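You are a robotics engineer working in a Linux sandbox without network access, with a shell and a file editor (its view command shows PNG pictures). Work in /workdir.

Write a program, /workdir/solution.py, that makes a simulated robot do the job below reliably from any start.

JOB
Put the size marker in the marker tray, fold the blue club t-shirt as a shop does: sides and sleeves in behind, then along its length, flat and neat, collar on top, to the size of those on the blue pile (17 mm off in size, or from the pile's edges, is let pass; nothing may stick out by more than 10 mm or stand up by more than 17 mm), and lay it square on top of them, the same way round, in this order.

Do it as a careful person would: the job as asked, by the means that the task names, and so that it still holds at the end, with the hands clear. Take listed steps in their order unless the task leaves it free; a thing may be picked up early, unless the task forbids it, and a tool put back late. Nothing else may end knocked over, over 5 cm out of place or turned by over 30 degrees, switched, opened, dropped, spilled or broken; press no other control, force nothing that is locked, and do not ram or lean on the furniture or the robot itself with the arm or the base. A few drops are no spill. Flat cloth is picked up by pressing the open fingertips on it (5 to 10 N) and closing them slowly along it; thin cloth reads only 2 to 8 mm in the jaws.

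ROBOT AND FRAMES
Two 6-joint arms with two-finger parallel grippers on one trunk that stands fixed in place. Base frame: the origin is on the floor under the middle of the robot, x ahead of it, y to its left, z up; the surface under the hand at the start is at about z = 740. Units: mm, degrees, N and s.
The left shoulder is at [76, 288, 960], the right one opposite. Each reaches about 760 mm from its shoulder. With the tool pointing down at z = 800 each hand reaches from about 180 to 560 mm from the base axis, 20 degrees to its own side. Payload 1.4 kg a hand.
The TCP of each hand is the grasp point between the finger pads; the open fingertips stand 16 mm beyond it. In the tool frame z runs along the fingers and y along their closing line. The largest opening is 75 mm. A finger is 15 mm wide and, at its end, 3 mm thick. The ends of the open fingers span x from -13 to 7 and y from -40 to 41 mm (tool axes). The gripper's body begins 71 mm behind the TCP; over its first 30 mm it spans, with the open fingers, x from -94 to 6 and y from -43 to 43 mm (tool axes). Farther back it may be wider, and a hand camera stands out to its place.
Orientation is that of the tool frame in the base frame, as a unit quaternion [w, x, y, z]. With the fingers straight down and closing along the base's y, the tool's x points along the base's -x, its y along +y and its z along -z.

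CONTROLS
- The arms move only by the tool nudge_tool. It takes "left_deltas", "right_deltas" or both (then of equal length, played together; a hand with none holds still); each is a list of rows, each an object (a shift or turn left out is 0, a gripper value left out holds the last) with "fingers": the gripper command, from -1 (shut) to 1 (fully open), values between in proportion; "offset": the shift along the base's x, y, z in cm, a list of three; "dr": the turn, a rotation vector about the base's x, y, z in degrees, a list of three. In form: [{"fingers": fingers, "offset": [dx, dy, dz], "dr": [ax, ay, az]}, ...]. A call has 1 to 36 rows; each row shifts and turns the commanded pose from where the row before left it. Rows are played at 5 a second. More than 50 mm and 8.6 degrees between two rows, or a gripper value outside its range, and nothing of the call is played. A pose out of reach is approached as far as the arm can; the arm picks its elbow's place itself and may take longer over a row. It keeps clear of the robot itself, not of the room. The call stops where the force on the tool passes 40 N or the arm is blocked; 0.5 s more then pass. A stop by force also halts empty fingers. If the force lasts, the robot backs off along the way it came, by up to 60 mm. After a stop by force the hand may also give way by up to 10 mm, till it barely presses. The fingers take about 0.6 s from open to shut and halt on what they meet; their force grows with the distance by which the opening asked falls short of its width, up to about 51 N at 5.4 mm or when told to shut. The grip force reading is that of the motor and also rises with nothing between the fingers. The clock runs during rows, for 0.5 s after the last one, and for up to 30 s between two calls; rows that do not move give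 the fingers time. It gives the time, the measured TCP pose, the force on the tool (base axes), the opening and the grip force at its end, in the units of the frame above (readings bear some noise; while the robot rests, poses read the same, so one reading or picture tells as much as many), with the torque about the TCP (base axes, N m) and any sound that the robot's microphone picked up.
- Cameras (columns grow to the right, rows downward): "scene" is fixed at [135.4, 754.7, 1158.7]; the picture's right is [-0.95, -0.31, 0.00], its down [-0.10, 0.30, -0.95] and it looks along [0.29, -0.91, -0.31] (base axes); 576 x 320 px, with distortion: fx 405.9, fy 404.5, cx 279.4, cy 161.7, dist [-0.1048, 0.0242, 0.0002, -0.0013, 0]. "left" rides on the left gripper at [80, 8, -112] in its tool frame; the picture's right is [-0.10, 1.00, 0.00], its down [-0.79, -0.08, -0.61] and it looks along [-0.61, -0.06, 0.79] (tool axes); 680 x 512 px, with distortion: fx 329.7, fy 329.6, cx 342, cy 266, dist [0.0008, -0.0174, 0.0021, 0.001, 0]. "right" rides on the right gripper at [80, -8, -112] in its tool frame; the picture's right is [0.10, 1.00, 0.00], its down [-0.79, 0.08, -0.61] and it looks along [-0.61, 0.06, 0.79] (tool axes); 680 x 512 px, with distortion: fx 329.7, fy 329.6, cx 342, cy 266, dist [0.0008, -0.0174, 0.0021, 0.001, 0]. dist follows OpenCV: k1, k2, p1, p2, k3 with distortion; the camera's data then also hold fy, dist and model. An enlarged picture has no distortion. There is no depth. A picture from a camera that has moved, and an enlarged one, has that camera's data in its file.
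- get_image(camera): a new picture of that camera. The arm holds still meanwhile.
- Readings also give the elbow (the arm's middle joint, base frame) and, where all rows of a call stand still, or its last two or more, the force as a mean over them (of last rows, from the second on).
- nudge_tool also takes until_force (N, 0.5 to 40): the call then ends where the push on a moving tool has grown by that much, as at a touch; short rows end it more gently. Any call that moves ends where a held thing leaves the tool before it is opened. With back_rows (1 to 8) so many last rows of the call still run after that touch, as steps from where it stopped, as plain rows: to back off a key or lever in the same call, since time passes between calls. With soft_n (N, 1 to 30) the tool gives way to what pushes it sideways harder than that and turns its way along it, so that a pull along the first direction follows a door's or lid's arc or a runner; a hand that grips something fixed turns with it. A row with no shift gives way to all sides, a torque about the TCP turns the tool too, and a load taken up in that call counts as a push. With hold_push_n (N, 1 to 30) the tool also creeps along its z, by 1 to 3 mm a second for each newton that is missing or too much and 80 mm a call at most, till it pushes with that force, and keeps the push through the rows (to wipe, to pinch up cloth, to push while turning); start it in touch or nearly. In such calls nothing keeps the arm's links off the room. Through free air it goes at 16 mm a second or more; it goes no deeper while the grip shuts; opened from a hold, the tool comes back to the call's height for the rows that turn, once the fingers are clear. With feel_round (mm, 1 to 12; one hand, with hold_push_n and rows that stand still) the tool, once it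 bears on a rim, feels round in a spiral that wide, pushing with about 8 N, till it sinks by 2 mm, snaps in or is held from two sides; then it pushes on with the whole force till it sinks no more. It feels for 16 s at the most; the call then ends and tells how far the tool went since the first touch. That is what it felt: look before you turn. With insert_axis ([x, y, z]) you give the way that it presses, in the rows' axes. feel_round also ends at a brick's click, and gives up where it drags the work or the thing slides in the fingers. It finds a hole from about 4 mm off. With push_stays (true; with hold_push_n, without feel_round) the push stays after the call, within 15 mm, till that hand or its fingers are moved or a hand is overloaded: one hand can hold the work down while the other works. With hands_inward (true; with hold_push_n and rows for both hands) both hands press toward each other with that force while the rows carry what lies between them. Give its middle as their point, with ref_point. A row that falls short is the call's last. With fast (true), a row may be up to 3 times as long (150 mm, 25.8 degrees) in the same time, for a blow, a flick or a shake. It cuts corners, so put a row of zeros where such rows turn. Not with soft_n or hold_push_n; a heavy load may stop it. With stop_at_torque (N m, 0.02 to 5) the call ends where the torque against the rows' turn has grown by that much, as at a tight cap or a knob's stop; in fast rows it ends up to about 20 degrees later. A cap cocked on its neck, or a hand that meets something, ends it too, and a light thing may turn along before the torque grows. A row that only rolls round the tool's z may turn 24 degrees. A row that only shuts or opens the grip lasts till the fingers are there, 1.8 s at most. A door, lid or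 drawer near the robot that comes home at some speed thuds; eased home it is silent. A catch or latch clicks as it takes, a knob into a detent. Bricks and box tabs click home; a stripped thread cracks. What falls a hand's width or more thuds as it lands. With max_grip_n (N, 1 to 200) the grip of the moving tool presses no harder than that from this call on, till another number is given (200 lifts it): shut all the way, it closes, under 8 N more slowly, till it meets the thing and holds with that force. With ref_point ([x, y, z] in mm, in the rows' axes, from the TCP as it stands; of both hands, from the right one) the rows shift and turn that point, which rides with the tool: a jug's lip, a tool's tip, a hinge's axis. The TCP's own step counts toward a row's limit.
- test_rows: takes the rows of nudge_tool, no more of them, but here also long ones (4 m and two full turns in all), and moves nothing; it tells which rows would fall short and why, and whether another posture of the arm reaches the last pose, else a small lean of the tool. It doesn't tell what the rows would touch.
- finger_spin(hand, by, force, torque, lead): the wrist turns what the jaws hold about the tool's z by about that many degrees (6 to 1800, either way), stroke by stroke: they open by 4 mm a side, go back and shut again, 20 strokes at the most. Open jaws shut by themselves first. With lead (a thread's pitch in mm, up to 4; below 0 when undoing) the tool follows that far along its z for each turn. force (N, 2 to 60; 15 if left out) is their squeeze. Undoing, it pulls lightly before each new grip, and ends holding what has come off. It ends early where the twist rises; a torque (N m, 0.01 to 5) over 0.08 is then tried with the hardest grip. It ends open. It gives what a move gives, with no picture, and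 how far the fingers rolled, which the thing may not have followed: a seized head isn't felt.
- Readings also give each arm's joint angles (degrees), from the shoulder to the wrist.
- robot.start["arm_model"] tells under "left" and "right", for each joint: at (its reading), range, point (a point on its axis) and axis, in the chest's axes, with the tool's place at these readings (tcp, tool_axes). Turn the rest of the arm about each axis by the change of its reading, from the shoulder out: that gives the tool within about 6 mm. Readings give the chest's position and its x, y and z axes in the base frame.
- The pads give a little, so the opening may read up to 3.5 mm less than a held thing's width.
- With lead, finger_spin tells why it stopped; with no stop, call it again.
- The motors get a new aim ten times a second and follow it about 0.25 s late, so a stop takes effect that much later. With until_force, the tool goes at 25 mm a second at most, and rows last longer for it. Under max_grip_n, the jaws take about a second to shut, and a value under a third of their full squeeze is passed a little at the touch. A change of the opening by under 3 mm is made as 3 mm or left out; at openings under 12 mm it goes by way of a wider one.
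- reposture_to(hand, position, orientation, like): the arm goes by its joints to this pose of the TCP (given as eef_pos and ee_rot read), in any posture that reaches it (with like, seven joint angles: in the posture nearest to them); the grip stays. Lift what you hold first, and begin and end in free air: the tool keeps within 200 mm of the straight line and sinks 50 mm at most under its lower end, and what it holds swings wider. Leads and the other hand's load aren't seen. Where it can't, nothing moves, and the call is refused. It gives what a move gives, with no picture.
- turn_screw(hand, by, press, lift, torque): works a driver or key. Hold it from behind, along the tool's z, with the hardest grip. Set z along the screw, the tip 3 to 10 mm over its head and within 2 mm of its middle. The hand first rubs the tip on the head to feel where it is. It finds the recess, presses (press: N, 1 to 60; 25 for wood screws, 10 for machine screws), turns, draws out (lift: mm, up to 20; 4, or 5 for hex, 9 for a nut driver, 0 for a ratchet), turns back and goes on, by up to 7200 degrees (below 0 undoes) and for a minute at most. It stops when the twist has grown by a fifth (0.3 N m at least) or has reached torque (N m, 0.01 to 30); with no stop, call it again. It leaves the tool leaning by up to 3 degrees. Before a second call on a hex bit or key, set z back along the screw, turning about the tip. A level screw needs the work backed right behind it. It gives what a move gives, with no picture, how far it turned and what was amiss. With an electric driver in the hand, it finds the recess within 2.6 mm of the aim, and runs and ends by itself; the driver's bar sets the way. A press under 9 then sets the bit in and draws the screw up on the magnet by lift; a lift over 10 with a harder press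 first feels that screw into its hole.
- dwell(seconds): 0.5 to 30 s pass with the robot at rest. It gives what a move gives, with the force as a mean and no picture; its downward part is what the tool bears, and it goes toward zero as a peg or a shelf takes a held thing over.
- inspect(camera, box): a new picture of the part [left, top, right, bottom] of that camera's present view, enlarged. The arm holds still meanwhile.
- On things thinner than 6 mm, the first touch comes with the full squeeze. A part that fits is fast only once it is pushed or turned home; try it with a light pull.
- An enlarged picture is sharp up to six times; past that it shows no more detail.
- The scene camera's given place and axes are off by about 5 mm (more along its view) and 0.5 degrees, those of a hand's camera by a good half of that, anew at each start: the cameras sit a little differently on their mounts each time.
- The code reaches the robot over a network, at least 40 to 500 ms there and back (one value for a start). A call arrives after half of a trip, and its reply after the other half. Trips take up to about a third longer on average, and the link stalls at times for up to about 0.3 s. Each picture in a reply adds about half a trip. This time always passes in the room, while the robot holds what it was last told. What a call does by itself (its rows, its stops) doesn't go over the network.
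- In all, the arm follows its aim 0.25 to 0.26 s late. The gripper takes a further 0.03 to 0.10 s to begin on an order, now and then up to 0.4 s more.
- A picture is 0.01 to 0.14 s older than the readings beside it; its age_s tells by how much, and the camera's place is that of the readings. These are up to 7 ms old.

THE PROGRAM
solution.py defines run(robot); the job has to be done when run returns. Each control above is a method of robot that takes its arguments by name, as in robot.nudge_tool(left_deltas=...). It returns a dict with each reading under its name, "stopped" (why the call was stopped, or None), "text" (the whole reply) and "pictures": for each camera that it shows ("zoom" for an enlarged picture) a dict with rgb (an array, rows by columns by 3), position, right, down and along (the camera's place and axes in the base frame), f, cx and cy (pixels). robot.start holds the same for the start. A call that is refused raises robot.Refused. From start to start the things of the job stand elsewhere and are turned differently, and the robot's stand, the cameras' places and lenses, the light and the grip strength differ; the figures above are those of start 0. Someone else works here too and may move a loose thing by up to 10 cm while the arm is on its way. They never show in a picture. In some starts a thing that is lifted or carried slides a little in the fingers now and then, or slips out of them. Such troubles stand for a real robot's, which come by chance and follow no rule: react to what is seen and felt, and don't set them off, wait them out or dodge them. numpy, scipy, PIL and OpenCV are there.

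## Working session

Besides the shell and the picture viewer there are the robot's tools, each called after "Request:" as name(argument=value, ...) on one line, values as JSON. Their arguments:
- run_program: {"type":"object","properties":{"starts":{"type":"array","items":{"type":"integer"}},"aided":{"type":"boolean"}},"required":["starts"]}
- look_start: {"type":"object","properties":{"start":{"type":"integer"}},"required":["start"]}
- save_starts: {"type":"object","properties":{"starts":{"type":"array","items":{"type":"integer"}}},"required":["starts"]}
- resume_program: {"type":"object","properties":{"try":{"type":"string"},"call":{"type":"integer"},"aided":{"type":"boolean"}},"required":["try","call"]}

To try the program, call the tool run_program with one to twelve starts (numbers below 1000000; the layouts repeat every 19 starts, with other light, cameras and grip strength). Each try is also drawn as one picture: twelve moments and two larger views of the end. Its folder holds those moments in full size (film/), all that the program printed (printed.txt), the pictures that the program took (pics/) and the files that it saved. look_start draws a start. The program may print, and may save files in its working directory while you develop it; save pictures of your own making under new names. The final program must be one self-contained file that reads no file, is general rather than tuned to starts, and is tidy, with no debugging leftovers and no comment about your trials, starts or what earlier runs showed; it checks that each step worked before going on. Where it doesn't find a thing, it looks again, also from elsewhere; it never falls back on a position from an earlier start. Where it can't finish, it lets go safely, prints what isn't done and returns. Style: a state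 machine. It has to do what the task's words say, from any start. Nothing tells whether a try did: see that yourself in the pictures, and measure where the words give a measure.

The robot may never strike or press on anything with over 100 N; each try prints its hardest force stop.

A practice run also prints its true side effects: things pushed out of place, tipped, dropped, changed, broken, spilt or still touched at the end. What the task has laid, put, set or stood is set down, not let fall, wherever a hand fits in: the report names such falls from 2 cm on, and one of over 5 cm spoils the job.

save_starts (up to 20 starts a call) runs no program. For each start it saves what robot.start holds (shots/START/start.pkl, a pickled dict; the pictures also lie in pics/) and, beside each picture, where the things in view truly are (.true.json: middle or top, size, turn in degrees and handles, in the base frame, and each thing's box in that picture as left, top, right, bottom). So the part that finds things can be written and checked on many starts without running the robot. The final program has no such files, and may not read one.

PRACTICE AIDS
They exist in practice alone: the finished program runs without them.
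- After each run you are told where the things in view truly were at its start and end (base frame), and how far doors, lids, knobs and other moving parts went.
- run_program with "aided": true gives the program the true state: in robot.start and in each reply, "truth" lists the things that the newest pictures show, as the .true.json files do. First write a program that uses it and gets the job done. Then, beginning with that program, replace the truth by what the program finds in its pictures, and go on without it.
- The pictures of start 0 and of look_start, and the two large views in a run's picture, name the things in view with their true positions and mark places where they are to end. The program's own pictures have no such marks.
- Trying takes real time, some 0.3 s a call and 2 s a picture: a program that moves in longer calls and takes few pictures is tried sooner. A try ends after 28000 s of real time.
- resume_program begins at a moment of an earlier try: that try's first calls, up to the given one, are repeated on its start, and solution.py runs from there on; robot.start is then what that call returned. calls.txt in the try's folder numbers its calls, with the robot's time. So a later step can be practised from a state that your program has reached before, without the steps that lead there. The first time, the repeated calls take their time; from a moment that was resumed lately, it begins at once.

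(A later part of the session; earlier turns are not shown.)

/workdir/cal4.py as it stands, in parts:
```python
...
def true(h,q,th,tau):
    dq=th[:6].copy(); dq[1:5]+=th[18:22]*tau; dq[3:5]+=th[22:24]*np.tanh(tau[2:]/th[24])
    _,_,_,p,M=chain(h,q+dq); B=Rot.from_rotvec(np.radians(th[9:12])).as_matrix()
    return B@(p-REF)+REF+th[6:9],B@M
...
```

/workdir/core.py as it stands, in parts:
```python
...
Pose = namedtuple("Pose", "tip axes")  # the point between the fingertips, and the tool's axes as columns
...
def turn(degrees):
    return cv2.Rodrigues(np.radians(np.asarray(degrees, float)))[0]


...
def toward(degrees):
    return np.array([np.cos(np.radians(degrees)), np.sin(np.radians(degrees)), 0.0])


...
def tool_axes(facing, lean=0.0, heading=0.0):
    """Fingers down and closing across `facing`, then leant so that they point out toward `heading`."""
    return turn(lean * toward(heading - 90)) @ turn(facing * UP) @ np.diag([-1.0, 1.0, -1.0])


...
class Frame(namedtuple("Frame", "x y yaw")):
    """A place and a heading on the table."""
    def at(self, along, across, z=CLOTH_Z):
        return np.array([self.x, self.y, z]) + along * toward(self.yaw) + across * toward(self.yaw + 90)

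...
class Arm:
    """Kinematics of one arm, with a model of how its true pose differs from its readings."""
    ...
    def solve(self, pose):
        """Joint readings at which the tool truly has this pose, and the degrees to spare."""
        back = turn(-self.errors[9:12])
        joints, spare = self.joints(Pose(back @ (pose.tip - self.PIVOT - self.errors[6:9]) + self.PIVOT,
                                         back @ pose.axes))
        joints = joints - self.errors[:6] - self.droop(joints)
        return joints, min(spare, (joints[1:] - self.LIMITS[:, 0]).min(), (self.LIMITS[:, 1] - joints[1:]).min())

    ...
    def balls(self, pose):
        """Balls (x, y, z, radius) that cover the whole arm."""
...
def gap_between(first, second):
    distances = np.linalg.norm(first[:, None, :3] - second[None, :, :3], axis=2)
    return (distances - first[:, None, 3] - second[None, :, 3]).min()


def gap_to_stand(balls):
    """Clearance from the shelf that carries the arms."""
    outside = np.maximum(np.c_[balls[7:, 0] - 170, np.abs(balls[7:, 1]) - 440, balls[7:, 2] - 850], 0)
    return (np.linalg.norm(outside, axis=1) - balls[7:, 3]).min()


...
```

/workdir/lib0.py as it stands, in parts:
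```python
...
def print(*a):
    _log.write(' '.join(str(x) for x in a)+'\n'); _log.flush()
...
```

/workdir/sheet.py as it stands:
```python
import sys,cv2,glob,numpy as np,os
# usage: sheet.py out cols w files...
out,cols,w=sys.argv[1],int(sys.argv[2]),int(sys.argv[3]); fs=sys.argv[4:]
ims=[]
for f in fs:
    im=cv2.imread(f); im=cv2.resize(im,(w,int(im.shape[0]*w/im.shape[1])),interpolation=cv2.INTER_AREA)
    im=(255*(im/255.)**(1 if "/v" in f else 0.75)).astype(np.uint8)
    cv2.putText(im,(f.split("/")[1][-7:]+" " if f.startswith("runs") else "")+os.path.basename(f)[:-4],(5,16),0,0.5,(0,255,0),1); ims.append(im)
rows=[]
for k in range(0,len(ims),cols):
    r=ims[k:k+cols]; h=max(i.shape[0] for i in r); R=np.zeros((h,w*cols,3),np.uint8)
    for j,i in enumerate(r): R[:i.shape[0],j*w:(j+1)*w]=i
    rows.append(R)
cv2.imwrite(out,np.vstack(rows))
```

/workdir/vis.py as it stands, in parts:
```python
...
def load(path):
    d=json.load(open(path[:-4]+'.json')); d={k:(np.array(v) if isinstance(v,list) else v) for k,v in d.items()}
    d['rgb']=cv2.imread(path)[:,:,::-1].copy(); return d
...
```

View /workdir/tmp/s.png

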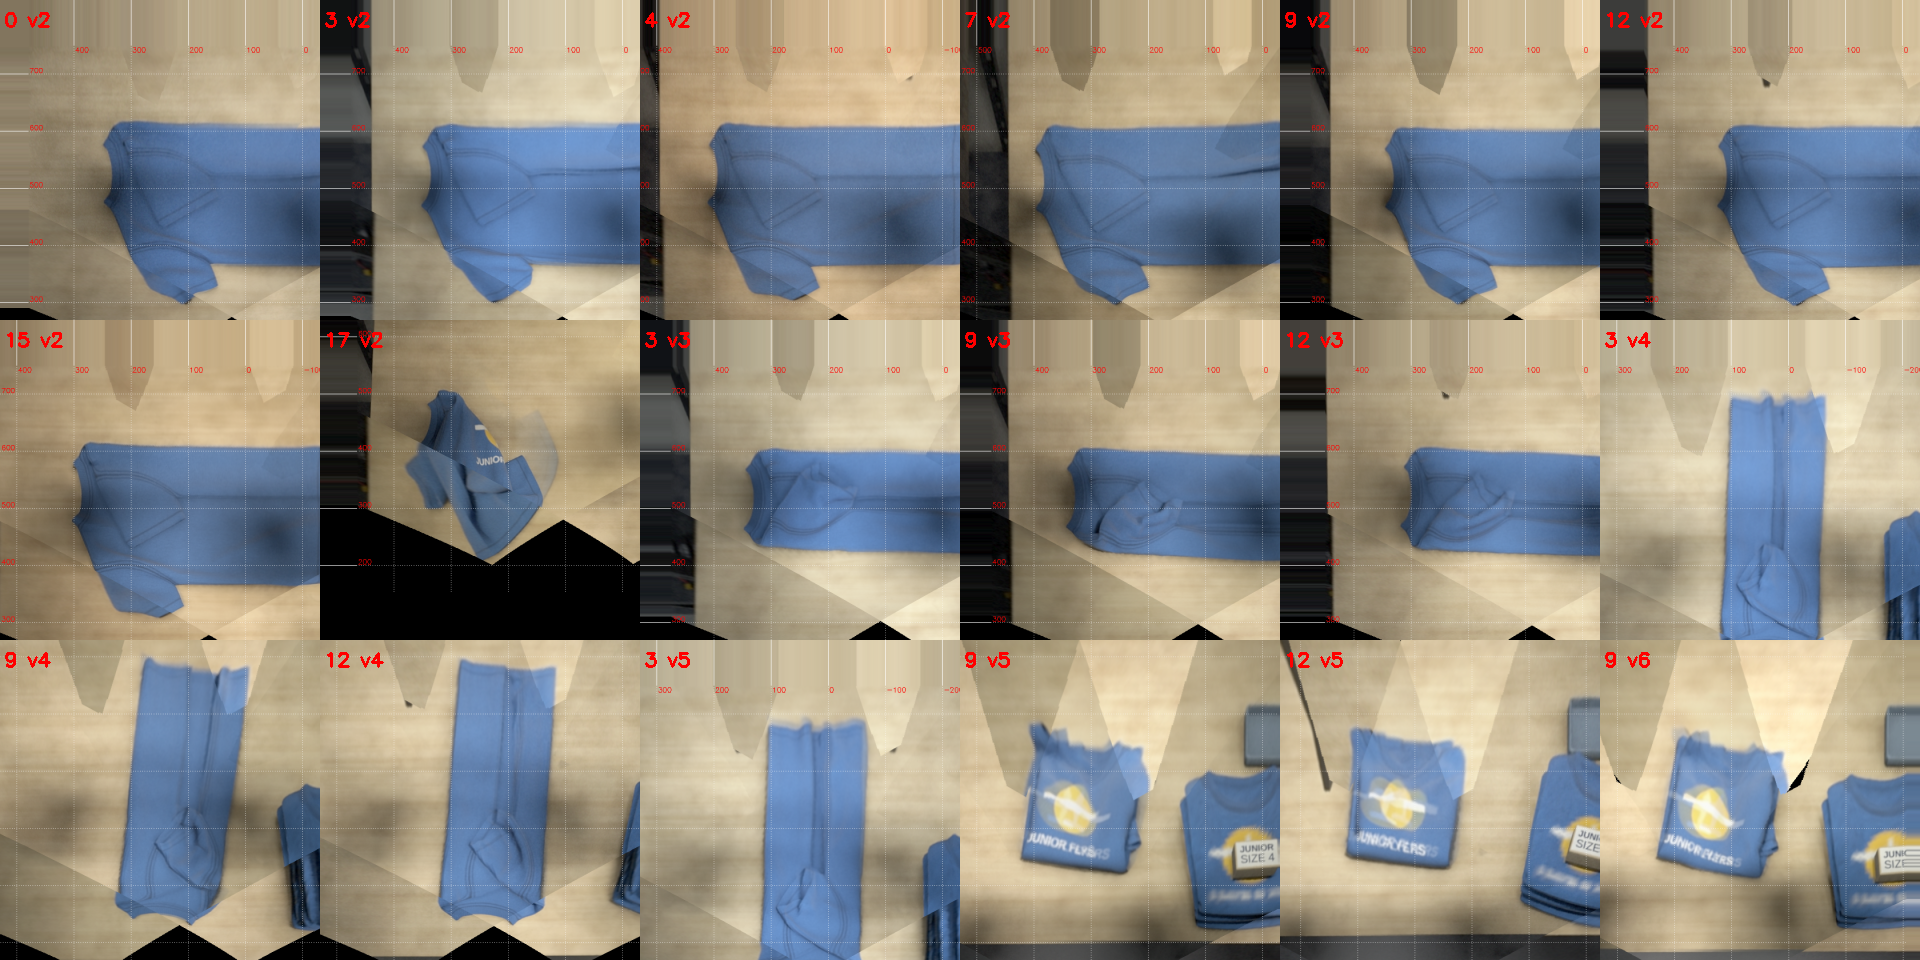

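```bash
cd /workdir && for s in 12 9; do grep -E "truth|found|stroke|pinch" runs/014_start$s/log.txt | cut -c1-170 | awk '/found v2/{n=1} n' | awk '!/truth/{print l; print; l=""} /truth/{l=substr($0,1,45)} END{print l}' | grep .; done; grep -E "pinch|lift|lay|!|slide|found" runs/014_start17/log.txt | cut -c1-190 | head -14; grep -E "pinch|lift|lay|!" runs/014_start3/log.txt | cut -c1-190 | tail -6;  python3 sheet.py tmp/s.png 3 620 runs/014_start12/pics/*zoom.png runs/014_start9/pics/*zoom.png
```

```text
found v2 [530.6 101.2  90.1] [-90.4  78.5] off [23.6 -2.4  0.1]
   truth centre=[481, 108, 745] top_z=763 own
29 [pinch {'left': 30, 'right': 30} push7 n3 wait6] t=79.4 rt=43  | l [293.4 198.8 738.8] F[ 1 -1  9] w0.0 g44.6 | r [ 381.6 -101.1  739.7] F[0 0 8] w3.0 g11.6
   truth centre=[479, 105, 745] top_z=760 own
30 [pinch {'left': 30, 'right': 30} push7 n3 wait6] t=80.7 rt=8  | l [288.8 200.6 738.2] F[-2  1  9] w30.0 g0.1 | r [ 376.9 -102.9  739.5] F[-1  0 10] w29.7 g0.1
   truth centre=[479, 105, 745] top_z=762 own
36 [pinch {'left': 30, 'right': 30} push7 n3 wait6] t=94.0 rt=46  | l [297.  202.  738.8] F[ 1 -3  9] w0.0 g44.3 | r [ 376.6 -101.3  740. ] F[0 1 8] w2.7 g19.1
   truth centre=[477, 104, 745] top_z=760 own
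37 [pinch {'left': 30, 'right': 30} push7 n3 wait6] t=95.3 rt=9  | l [292.6 203.4 738.9] F[-1 -1  6] w30.0 g0.1 | r [ 372.3 -102.6  739.5] F[-1  0 10] w29.7 g0.0
   truth centre=[477, 104, 745] top_z=764 own
43 [pinch {'left': 30, 'right': 30} push7 n3 wait6] t=108.5 rt=71  | l [300.3 201.2 739. ] F[-1  1  9] w1.9 g12.4 | r [ 376.3 -102.5  739.8] F[-1  0  8] w3.0 g23.1
   truth centre=[498, 99, 747] top_z=776 own_
found v3 [521.8  91.6  87.4] [-90.3  74.7  91.2 102.4] off [-8.8 -9.7 -2.7]
   truth centre=[442, 13, 747] top_z=776 own_
found v4 [460.   27.1 176.2] [-91.   78.1  90.6  98.1] off [ 5.  -2.9  3.2]
   truth centre=[442, 13, 747] top_z=776 own_
65 [pinch {'left': 40, 'right': 40} push7 n3 wait6] t=155.3 rt=28  | l [277.2  81.1 745.2] F[-2  3  8] w2.2 g57.9 | r [263.7 -23.2 743.3] F[1 0 7] w1.6 g57.8
   truth centre=[425, 19, 755] top_z=784 own_
found v5 [341.7  43.1 354.9] [ 89.2  78.9 -91.6 110.7 177.6   8.6] off [39.1 15.7 -1.1]
found v2 [531.5 125.6  89.3] [-90.5  73.3] off [24.5 -1.9 -0.7]
   truth centre=[490, 133, 745] top_z=762 own
29 [pinch {'left': 30, 'right': 30} push7 n3 wait6] t=71.8 rt=72  | l [299.4 223.2 737.8] F[ 0 -1  8] w2.3 g11.3 | r [378.2 -78.8 740.6] F[-1  1  8] w2.9 g9.4
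   truth centre=[506, 128, 747] top_z=782 own
found v3 [525.3 120.8  89.3] [-91.9  71.3  87.8 111.3] off [-6.2 -4.8 -0. ]
   truth centre=[452, 10, 747] top_z=781 own_
found v4 [460.5  30.1 175.7] [-92.2  74.   86.7 108.8] off [5.5 0.1 2.7]
   truth centre=[452, 10, 747] top_z=776 own_
52 [pinch {'left': 40, 'right': 40} push7 n3 wait6] t=118.0 rt=50  | l [275.7  84.4 743.4] F[ 0  2 10] w3.5 g5.6 | r [258.5 -32.9 743.8] F[ 1  0 10] w1.7 g51.8
   truth centre=[428, 12, 754] top_z=790 own_
found v5 [338.5  42.8 352.3] [ 88.9  82.6 -92.4 112.1 178.6  11.1] off [36.1 20.2 -0.6]
   truth centre=[428, 12, 754] top_z=789 own_
67 [stroke] t=146.8 rt=27  | l [367.  104.1 744.2] F[-1 -4 15] w0.0 g38.3
   truth centre=[429, 51, 753] top_z=789 own_
73 [stroke] t=158.3 rt=27  | r [351.2  -6.7 747.7] F[ 0  5 16] w0.0 g38.7
   truth centre=[423, 17, 753] top_z=788 own_
found v6 [333.1  51.7 350. ] [ 89.2  82.1 -91.  110.  177.2   9.2] off [-5.4  8.8 -2.4]
4 [slide] t=13.8 rt=41  | l [408.8 255.5 740.5] F[ 5  3 18] w39.4 g0.1 | r [553.9 -75.1 743.3] F[2 1 7] w39.8 g0.2
found v1 [497.3  82.2  68.6] [] off [ 47.3 -23.  -14.4]
14 [pinch {'left': 36, 'right': 36} push7 n3 wait6] t=34.6 rt=53  | l [482.5 281.4 738.9] F[-2  0  8] w3.1 g22.9 | r [338.8 -83.7 738.5] F[1 0 8] w0.0 g39.6
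15 [pinch {'left': 36, 'right': 36} push7 n3 wait6] t=35.8 rt=11  | l [483.8 280.8 738.7] F[-1  0  9] w36.3 g0.0 | r [327.9 -80.3 739.5] F[-1  5 13] w35.5 g0.0
21 [pinch {'left': 36, 'right': 36} push7 n3 wait6] t=48.5 rt=65  | l [488.8 278.1 738.9] F[ 0 -1  9] w3.9 g18.8 | r [340.7 -83.  738.8] F[2 2 9] w0.0 g39.0
22 [pinch {'left': 36, 'right': 36} push7 n3 wait6] t=49.9 rt=11  | l [493.1 277.4 739.7] F[ 1 -2  9] w35.9 g0.1 | r [351.3 -85.8 740. ] F[4 0 8] w35.5 g0.0
28 [pinch {'left': 36, 'right': 36} push7 n3 wait6] t=62.1 rt=47  | l [492.3 284.8 738.9] F[-1 -1  8] w3.9 g21.7 | r [341.5 -81.7 738.7] F[ 1  2 10] w1.2 g2.5
29 [lift] t=63.9 rt=12 stopped in row 4 (right hand): the held thing left the tool; the comma | l [509.9 288.3 786.6] F[ 1  0 -2] w3.9 g21.4 | r [359.7 -85.6 787.8] F[ 0  0 -2] w0.4 g0.0
31 [lay] t=72.4 rt=50  | l [489.7 291.4 913.7] F[-3  0 -1] w3.9 g20.5 | r [350.6 -90.2 914. ] F[-2 -2 -1] w0.4 g0.1
32 [lay] t=76.7 rt=27  | l [584.5 298.9 758.7] F[-6  0  0] w3.9 g20.2 | r [581.5 -96.9 757.3] F[-6 -3  0] w0.4 g0.1
found v2 [467.9 131.1  90.7] [-87.3  71.4] off [-39.1  15.6   0.7]
43 [pinch {'left': 30, 'right': 30} push7 n3 wait6] t=93.3 rt=22  | l [230.4 227.3 740.9] F[ 0 -1  8] w1.6 g48.7 | r [312.1 -77.  738.7] F[-3  0  9] w0.0 g42.0
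44 [pinch {'left': 30, 'right': 30} push7 n3 wait6] t=94.5 rt=8  | l [231.8 227.2 740.9] F[ 2 -2  7] w29.2 g0.0 | r [321.2 -75.3 739.4] F[1 0 8] w29.6 g0.1
50 [pinch {'left': 30, 'right': 30} push7 n3 wait6] t=106.7 rt=66  | l [233.4 226.2 740.6] F[ 0 -2  7] w2.3 g21.5 | r [310.1 -78.9 738.8] F[0 2 8] w0.0 g37.8
18 [lay] t=45.8 rt=53  | l [586.  315.6 757.1] F[-6  1  1] w3.8 g11.7 | r [582.5 -88.9 760.8] F[1 2 1] w4.2 g13.1
29 [pinch {'left': 30, 'right': 30} push7 n3 wait6] t=69.7 rt=87  | l [313.3 226.8 736.3] F[-1 -2  7] w2.9 g13.0 | r [382.5 -74.2 739.1] F[3 2 9] w2.9 g16.9
52 [pinch {'left': 40, 'right': 40} push7 n3 wait6] t=114.5 rt=66 stopped in row 8 (right hand): the held thing left the tool; the comma | l [278.9  78.9 743.2] F[0 3 5] w12.5 g1.1 | r [270.
   tight lift [32.3 25.1 14.1 31.8]
54 [lift] t=118.4 rt=20  | l [469.2  88.3 868.1] F[-4  1 -1] w12.2 g0.0 | r [465.7 -38.1 867.9] F[-4 -2  1] w11.8 g0.0
56 [lay] t=122.5 rt=8  | l [662.4  80.5 767.2] F[ 1 -1  1] w12.2 g0.0 | r [659.1 -44.5 762.2] F[1 1 0] w11.8 g0.1
```

View /workdir/tmp/s.png

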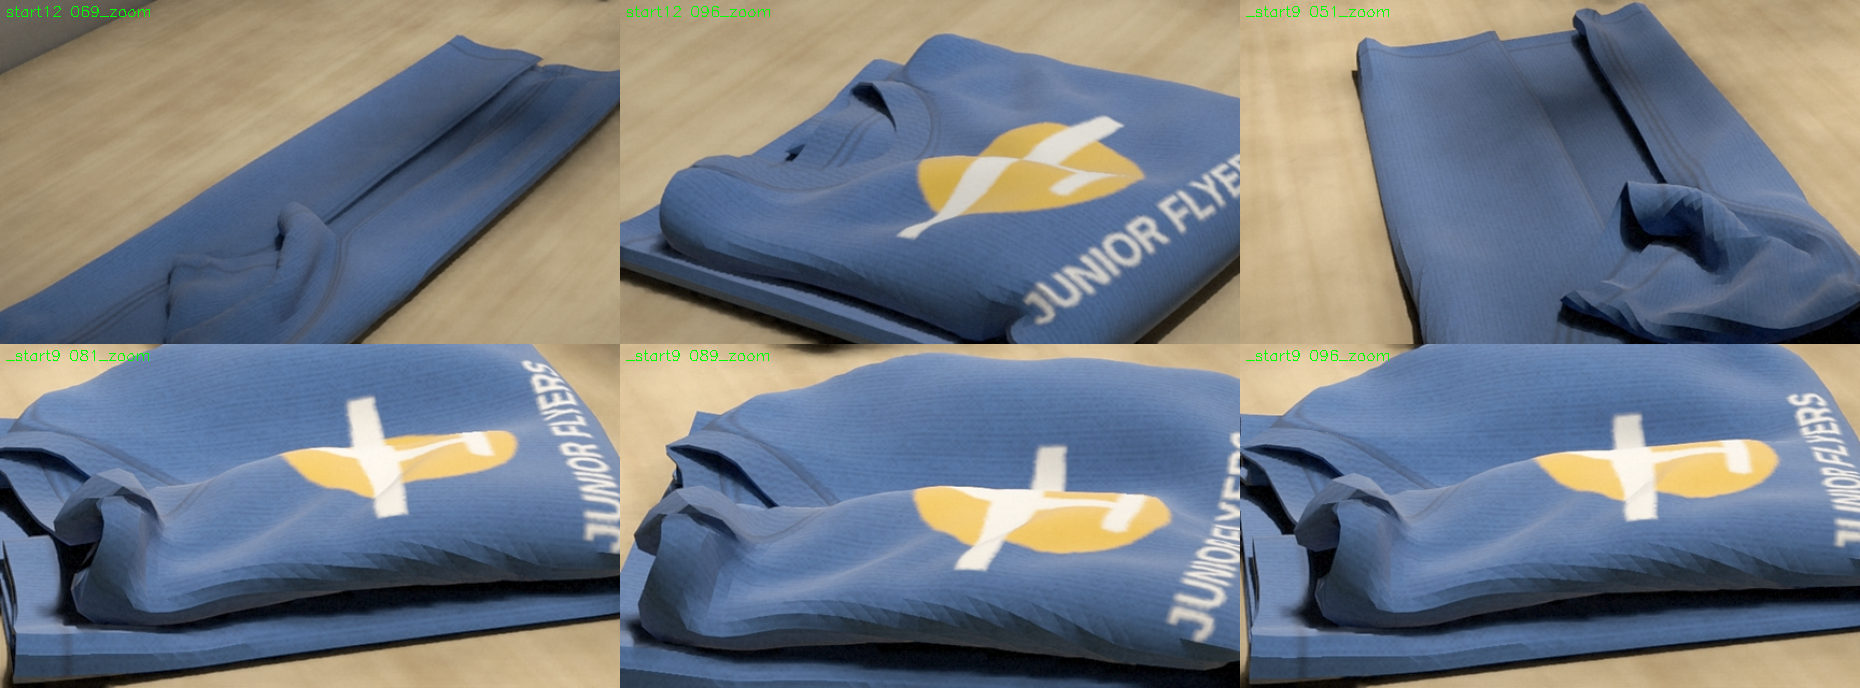

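```bash
cd /workdir && for s in 12 4; do grep -A6 -E "\[lift\]" runs/014_start$s/log.txt | cut -c1-220 | head -8; done; ls runs/014_start12/pics | grep scene.png; grep -E "\[(slide|near|above)\]|slid|check" runs/014_start17/log.txt | head -5 | cut -c1-200; python3 sheet.py tmp/s.png 3 620 $(ls runs/014_start12/pics/*scene.png | tail -n +3) $(ls runs/014_start3/pics/*scene.png | sed -n 3,4p)
```

```text
16 [lift] t=48.8 rt=48  | l [ 240.6  282.8 1089.7] F[0 0 1] w3.5 g12.2 | r [ 238.  -101.7 1085.4] F[0 2 2] w3.8 g21.0
   truth centre=[235, 112, 976] top_z=1104 own_corners=[[230, -121, 1014], [242, -117, 852], [266, 229, 772], [201, 235, 938]] lies_open=0.15 neck=[235, 306, 1022]
   truth centre=[239, 111, 979] top_z=1104 own_corners=[[232, -121, 1015], [251, -117, 854], [249, 228, 772], [224, 231, 937]] lies_open=0.13 neck=[228, 308, 1023]
18 [lay] t=56.5 rt=42  | l [587.  290.5 757.6] F[-4  0  0] w3.5 g11.7 | r [ 581.1 -112.5  762. ] F[-4 -2  1] w3.5 g20.0
   truth centre=[480, 107, 746] top_z=774 own_corners=[[511, -121, 748], [370, -123, 742], [310, 191, 742], [432, 226, 747]] lies_open=0.7 neck=[517, 306, 742]
19 [open] t=58.4 rt=10  | l [584.  290.7 757.4] F[ 3  0 -1] w21.6 g0.1 | r [ 585.3 -111.9  761. ] F[-6 -3  1] w21.6 g0.0
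   truth centre=[481, 108, 745] top_z=765 own_corners=[[513, -120, 751], [371, -123, 742], [310, 191, 742], [432, 225, 747]] lies_open=0.72 neck=[517, 306, 742]
--
16 [lift] t=40.1 rt=46  | l [ 242.1  267.2 1088.8] F[ 0 -1  1] w3.8 g15.3 | r [ 239.1 -116.6 1086.7] F[0 0 0] w3.8 g15.7
   truth centre=[232, 97, 977] top_z=1101 own_corners=[[226, -136, 1014], [240, -131, 852], [257, 215, 772], [201, 219, 937]] lies_open=0.15 neck=[232, 293, 1023]
   truth centre=[232, 98, 980] top_z=1102 own_corners=[[225, -135, 1015], [232, -131, 853], [246, 213, 773], [210, 215, 938]] lies_open=0.13 neck=[228, 295, 1024]
18 [lay] t=47.2 rt=53  | l [587.  276.7 759.6] F[-6  0  0] w3.5 g14.1 | r [ 581.1 -125.7  761.6] F[-6 -2  0] w3.8 g15.7
   truth centre=[477, 96, 746] top_z=774 own_corners=[[508, -135, 748], [370, -133, 742], [325, 200, 741], [426, 212, 747]] lies_open=0.69 neck=[513, 294, 742]
19 [open] t=48.5 rt=9  | l [585.2 278.8 759.2] F[-5  1  0] w21.5 g0.1 | r [ 587.2 -125.6  762.5] F[-4 -3  0] w22.0 g0.1
   truth centre=[478, 95, 745] top_z=769 own_corners=[[510, -133, 748], [371, -134, 742], [324, 200, 741], [427, 211, 747]] lies_open=0.72 neck=[513, 293, 742]
000_scene.png
001_scene.png
024_scene.png
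061_scene.png
068_scene.png
088_scene.png
090_scene.png
2 [above] t=5.3 rt=3  | l [573.3 244.8 776.5] F[-2  0  7] w39.8 g0.0 | r [303.9 -32.7 771.6] F[0 0 1] w40.2 g0.0
3 [near] t=6.7 rt=8  | l [570.2 247.3 754.9] F[-2 -2 24] w39.8 g0.0 | r [311.8 -26.3 743.5] F[-1  0  1] w40.2 g0.2
   check [ 11.8  11.4 211.4  49.5]
4 [slide] t=13.8 rt=41  | l [408.8 255.5 740.5] F[ 5  3 18] w39.4 g0.1 | r [553.9 -75.1 743.3] F[2 1 7] w39.8 g0.2
   slid [55.6 -6.5 -2.5] [-2.1 -3.1  0.3]
```

View /workdir/tmp/s.png

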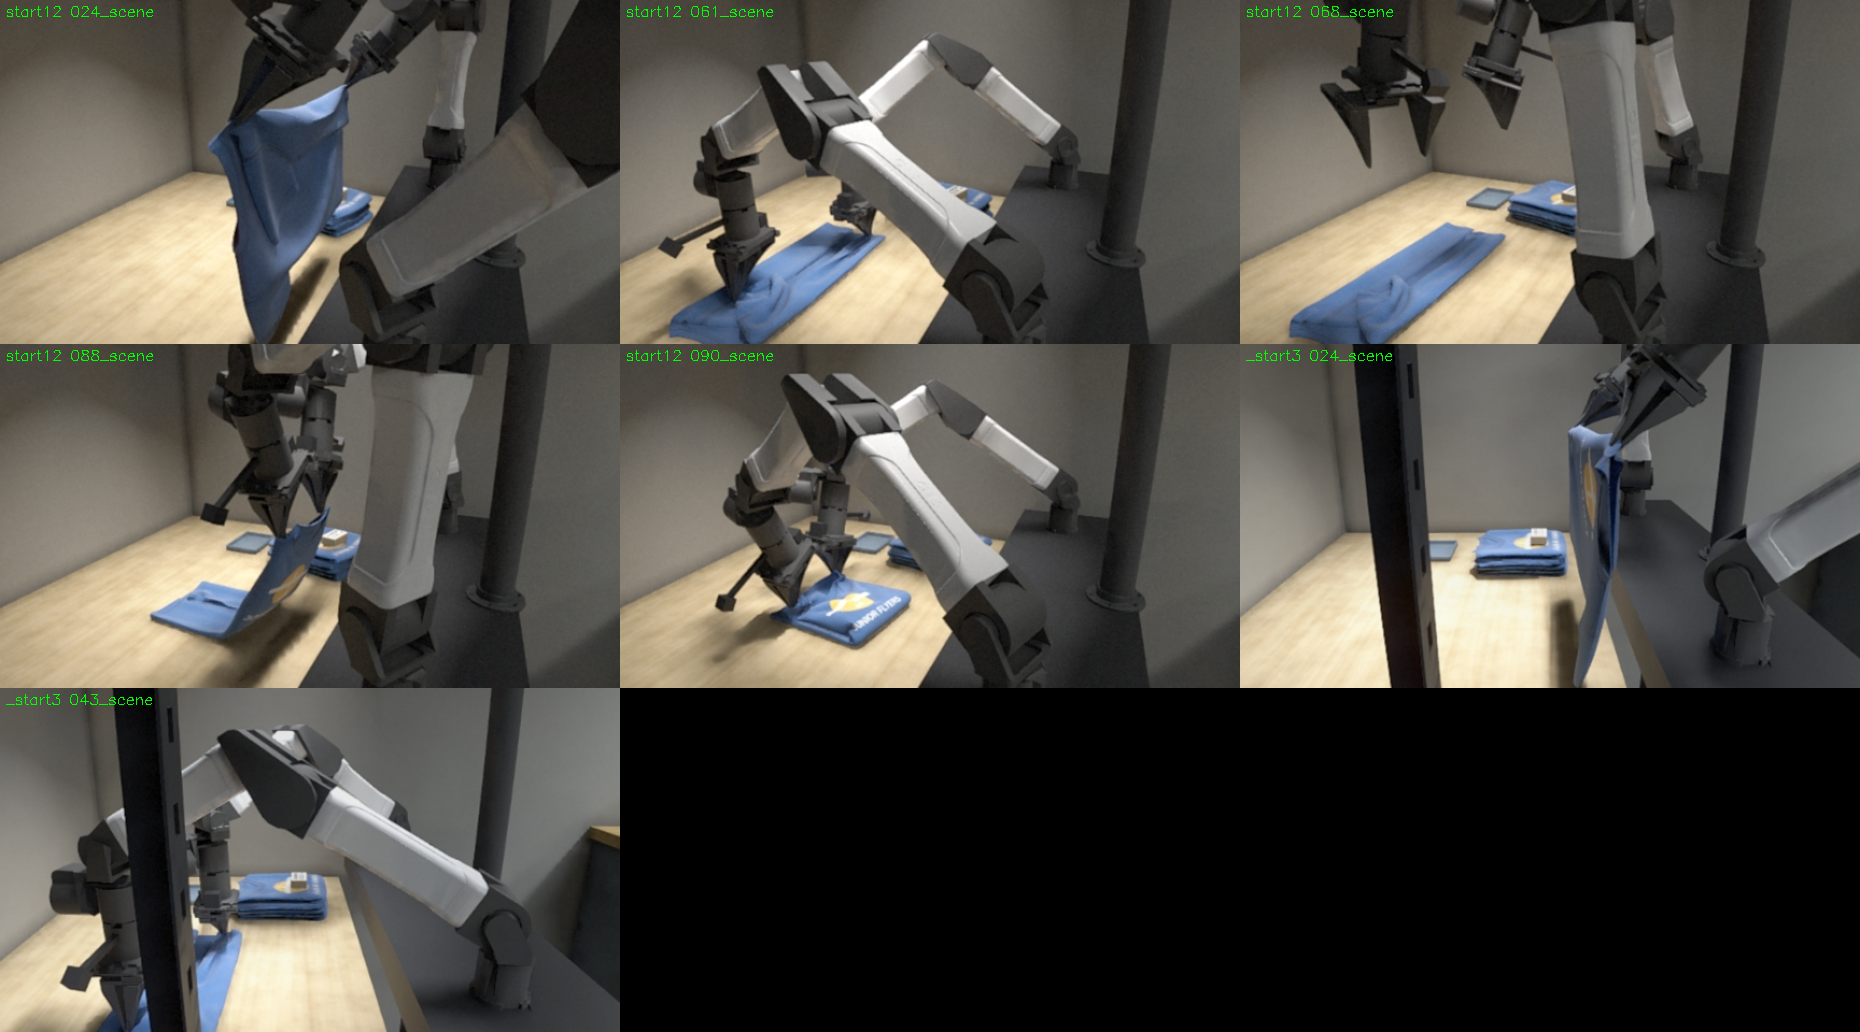

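```bash
cd /workdir
cat > t12.py <<'E'
exec(open('core.py').read()); import json; np.set_printoptions(precision=0,suppress=True,linewidth=200)
def things(i): return [o for c in ['scene','left','right'] for o in json.load(open(f'shots/{i}/pics/000_{c}.true.json'))['things']]
TRAYS=[(555,-275),(555,-275),(505,-275),(555,-325),(605,-375),(505,-275),(505,-275),(555,-325),(505,-525),(555,-325),(555,-325),(555,-325),(555,-325),(505,-325),(605,-375),(555,-325),(555,-275),(555,-325),(555,-325)]
def pile(i):
    o=max([o for o in things(i) if o['name']=='folded club t-shirt'] or [dict(centre=[324,-559,792],yaw=-90)],key=lambda o:o['centre'][2]); return Frame(*o['centre'][:2],o['yaw']+90)
L,R=Arm((60,300,960)),Arm((60,-300,960))
if __name__=='__main__':
  for i in range(19):
    P=pile(i); wall=TRAYS[i][1]-175; out=[]
    for d,z in ((-110,1010),(-20,950),(75,825)):
        row=[]
        for A,m in ((L,1),(R,-1)):
            best=None
            for pitch in sorted(range(-30,91,10),key=lambda p:abs(p-(0 if z<900 else 30))):
                for v in sorted(range(-20,71,10),key=abs):
                    Q=Pose(P.at(d,m*82,z),turn(pitch*toward(P.yaw-90))@tool_axes(P.yaw,v,P.yaw-m*90)); s=A.solve(Q)[1]
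                    if s>5:
                        B=A.balls(Q)
                        if gap_to_stand(B)>10 and (B[:,1]-B[:,3]).min()>wall+5:
                            c=abs(pitch-(0 if z<900 else 30))+abs(v)*.7
                            if best is None or c<best[0]: best=(c,pitch,v,B)
            row.append(best)
        out.append(' '.join('%3d/%3d'%b[1:3] if b else '  --   ' for b in row)+(' g%3d'%gap_between(row[0][3],row[1][3]) if all(row) else '     '))
    print(i,np.array(P),' | '.join(out))
E
python3 t12.py
```

```text
0 [ 330. -278.    2.]  30/ 20  30/  0 g 70 |  30/ 20  30/  0 g103 |   0/ 30   0/  0 g120
1 [ 347. -270.   14.]  30/ 30  30/  0 g 48 |  30/ 20  30/  0 g 93 |   0/ 20   0/  0 g103
2 [ 299. -260.   -2.]  30/ 10  30/  0 g 77 |  30/ 10  30/  0 g 85 |   0/ 30   0/  0 g120
3 [ 337. -256.   -2.]  30/ 10  30/  0 g 85 |  30/ 10  30/  0 g 85 |   0/ 40   0/  0 g137
4 [ 373. -299.    3.]  30/ 30  30/  0 g 91 |  30/ 20  30/  0 g103 |   0/ 50   0/  0 g140
5 [ 300. -297.    3.]  30/ 20  30/  0 g 15 |  30/ 20  30/  0 g 84 |   0/ 30   0/  0 g120
6 [ 301. -289.   -7.]  30/ 20  30/  0 g 82 |  30/ 10  30/  0 g 85 |   0/ 40   0/  0 g137
7 [ 340. -211.   -5.]  30/ 10  30/  0 g 85 |  30/  0  30/  0 g 68 |   0/ 30   0/  0 g120
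8 [ 324. -559.    0.]   --     30/  0      |   --     30/  0      |   --      0/  0     
9 [ 342. -259.    5.]  30/ 20  30/  0 g 86 |  30/ 10  30/  0 g 85 |   0/ 30   0/  0 g120
10 [ 348. -297.   -6.]  30/ 20  30/  0 g103 |  30/ 20  30/  0 g103 |  20/ 30   0/  0 g124
11 [ 345. -302.   10.]  30/ 30  30/  0 g 34 |  30/ 20  30/  0 g 83 |   0/ 30   0/  0 g120
12 [ 346. -291.  -15.]  30/ 10  30/  0 g 85 |  30/ 20  30/  0 g103 |  40/ 10   0/  0 g 93
13 [ 296. -257.    0.]  30/ 20  30/  0 g 85 |  30/ 10  30/  0 g 85 |   0/ 30   0/  0 g120
14 [ 393. -393.   -6.]  30/ 40  30/  0 g 92 |  30/ 50  30/  0 g140 |  50/ 50   0/  0 g141
15 [ 327. -315.    2.]  30/ 30  30/  0 g 45 |  30/ 20  30/  0 g 90 |   0/ 40   0/  0 g137
16 [ 319. -234.    0.]  30/ 10  30/  0 g 85 |  30/ 10  30/  0 g 85 |   0/ 30   0/  0 g120
17 [ 334. -285.    8.]  30/ 20  30/  0 g 34 |  30/ 20  30/  0 g 95 |   0/ 30   0/  0 g120
18 [ 346. -286.   12.]  30/ 30  30/  0 g 40 |  30/ 20  30/  0 g 87 |   0/ 30   0/  0 g120
```

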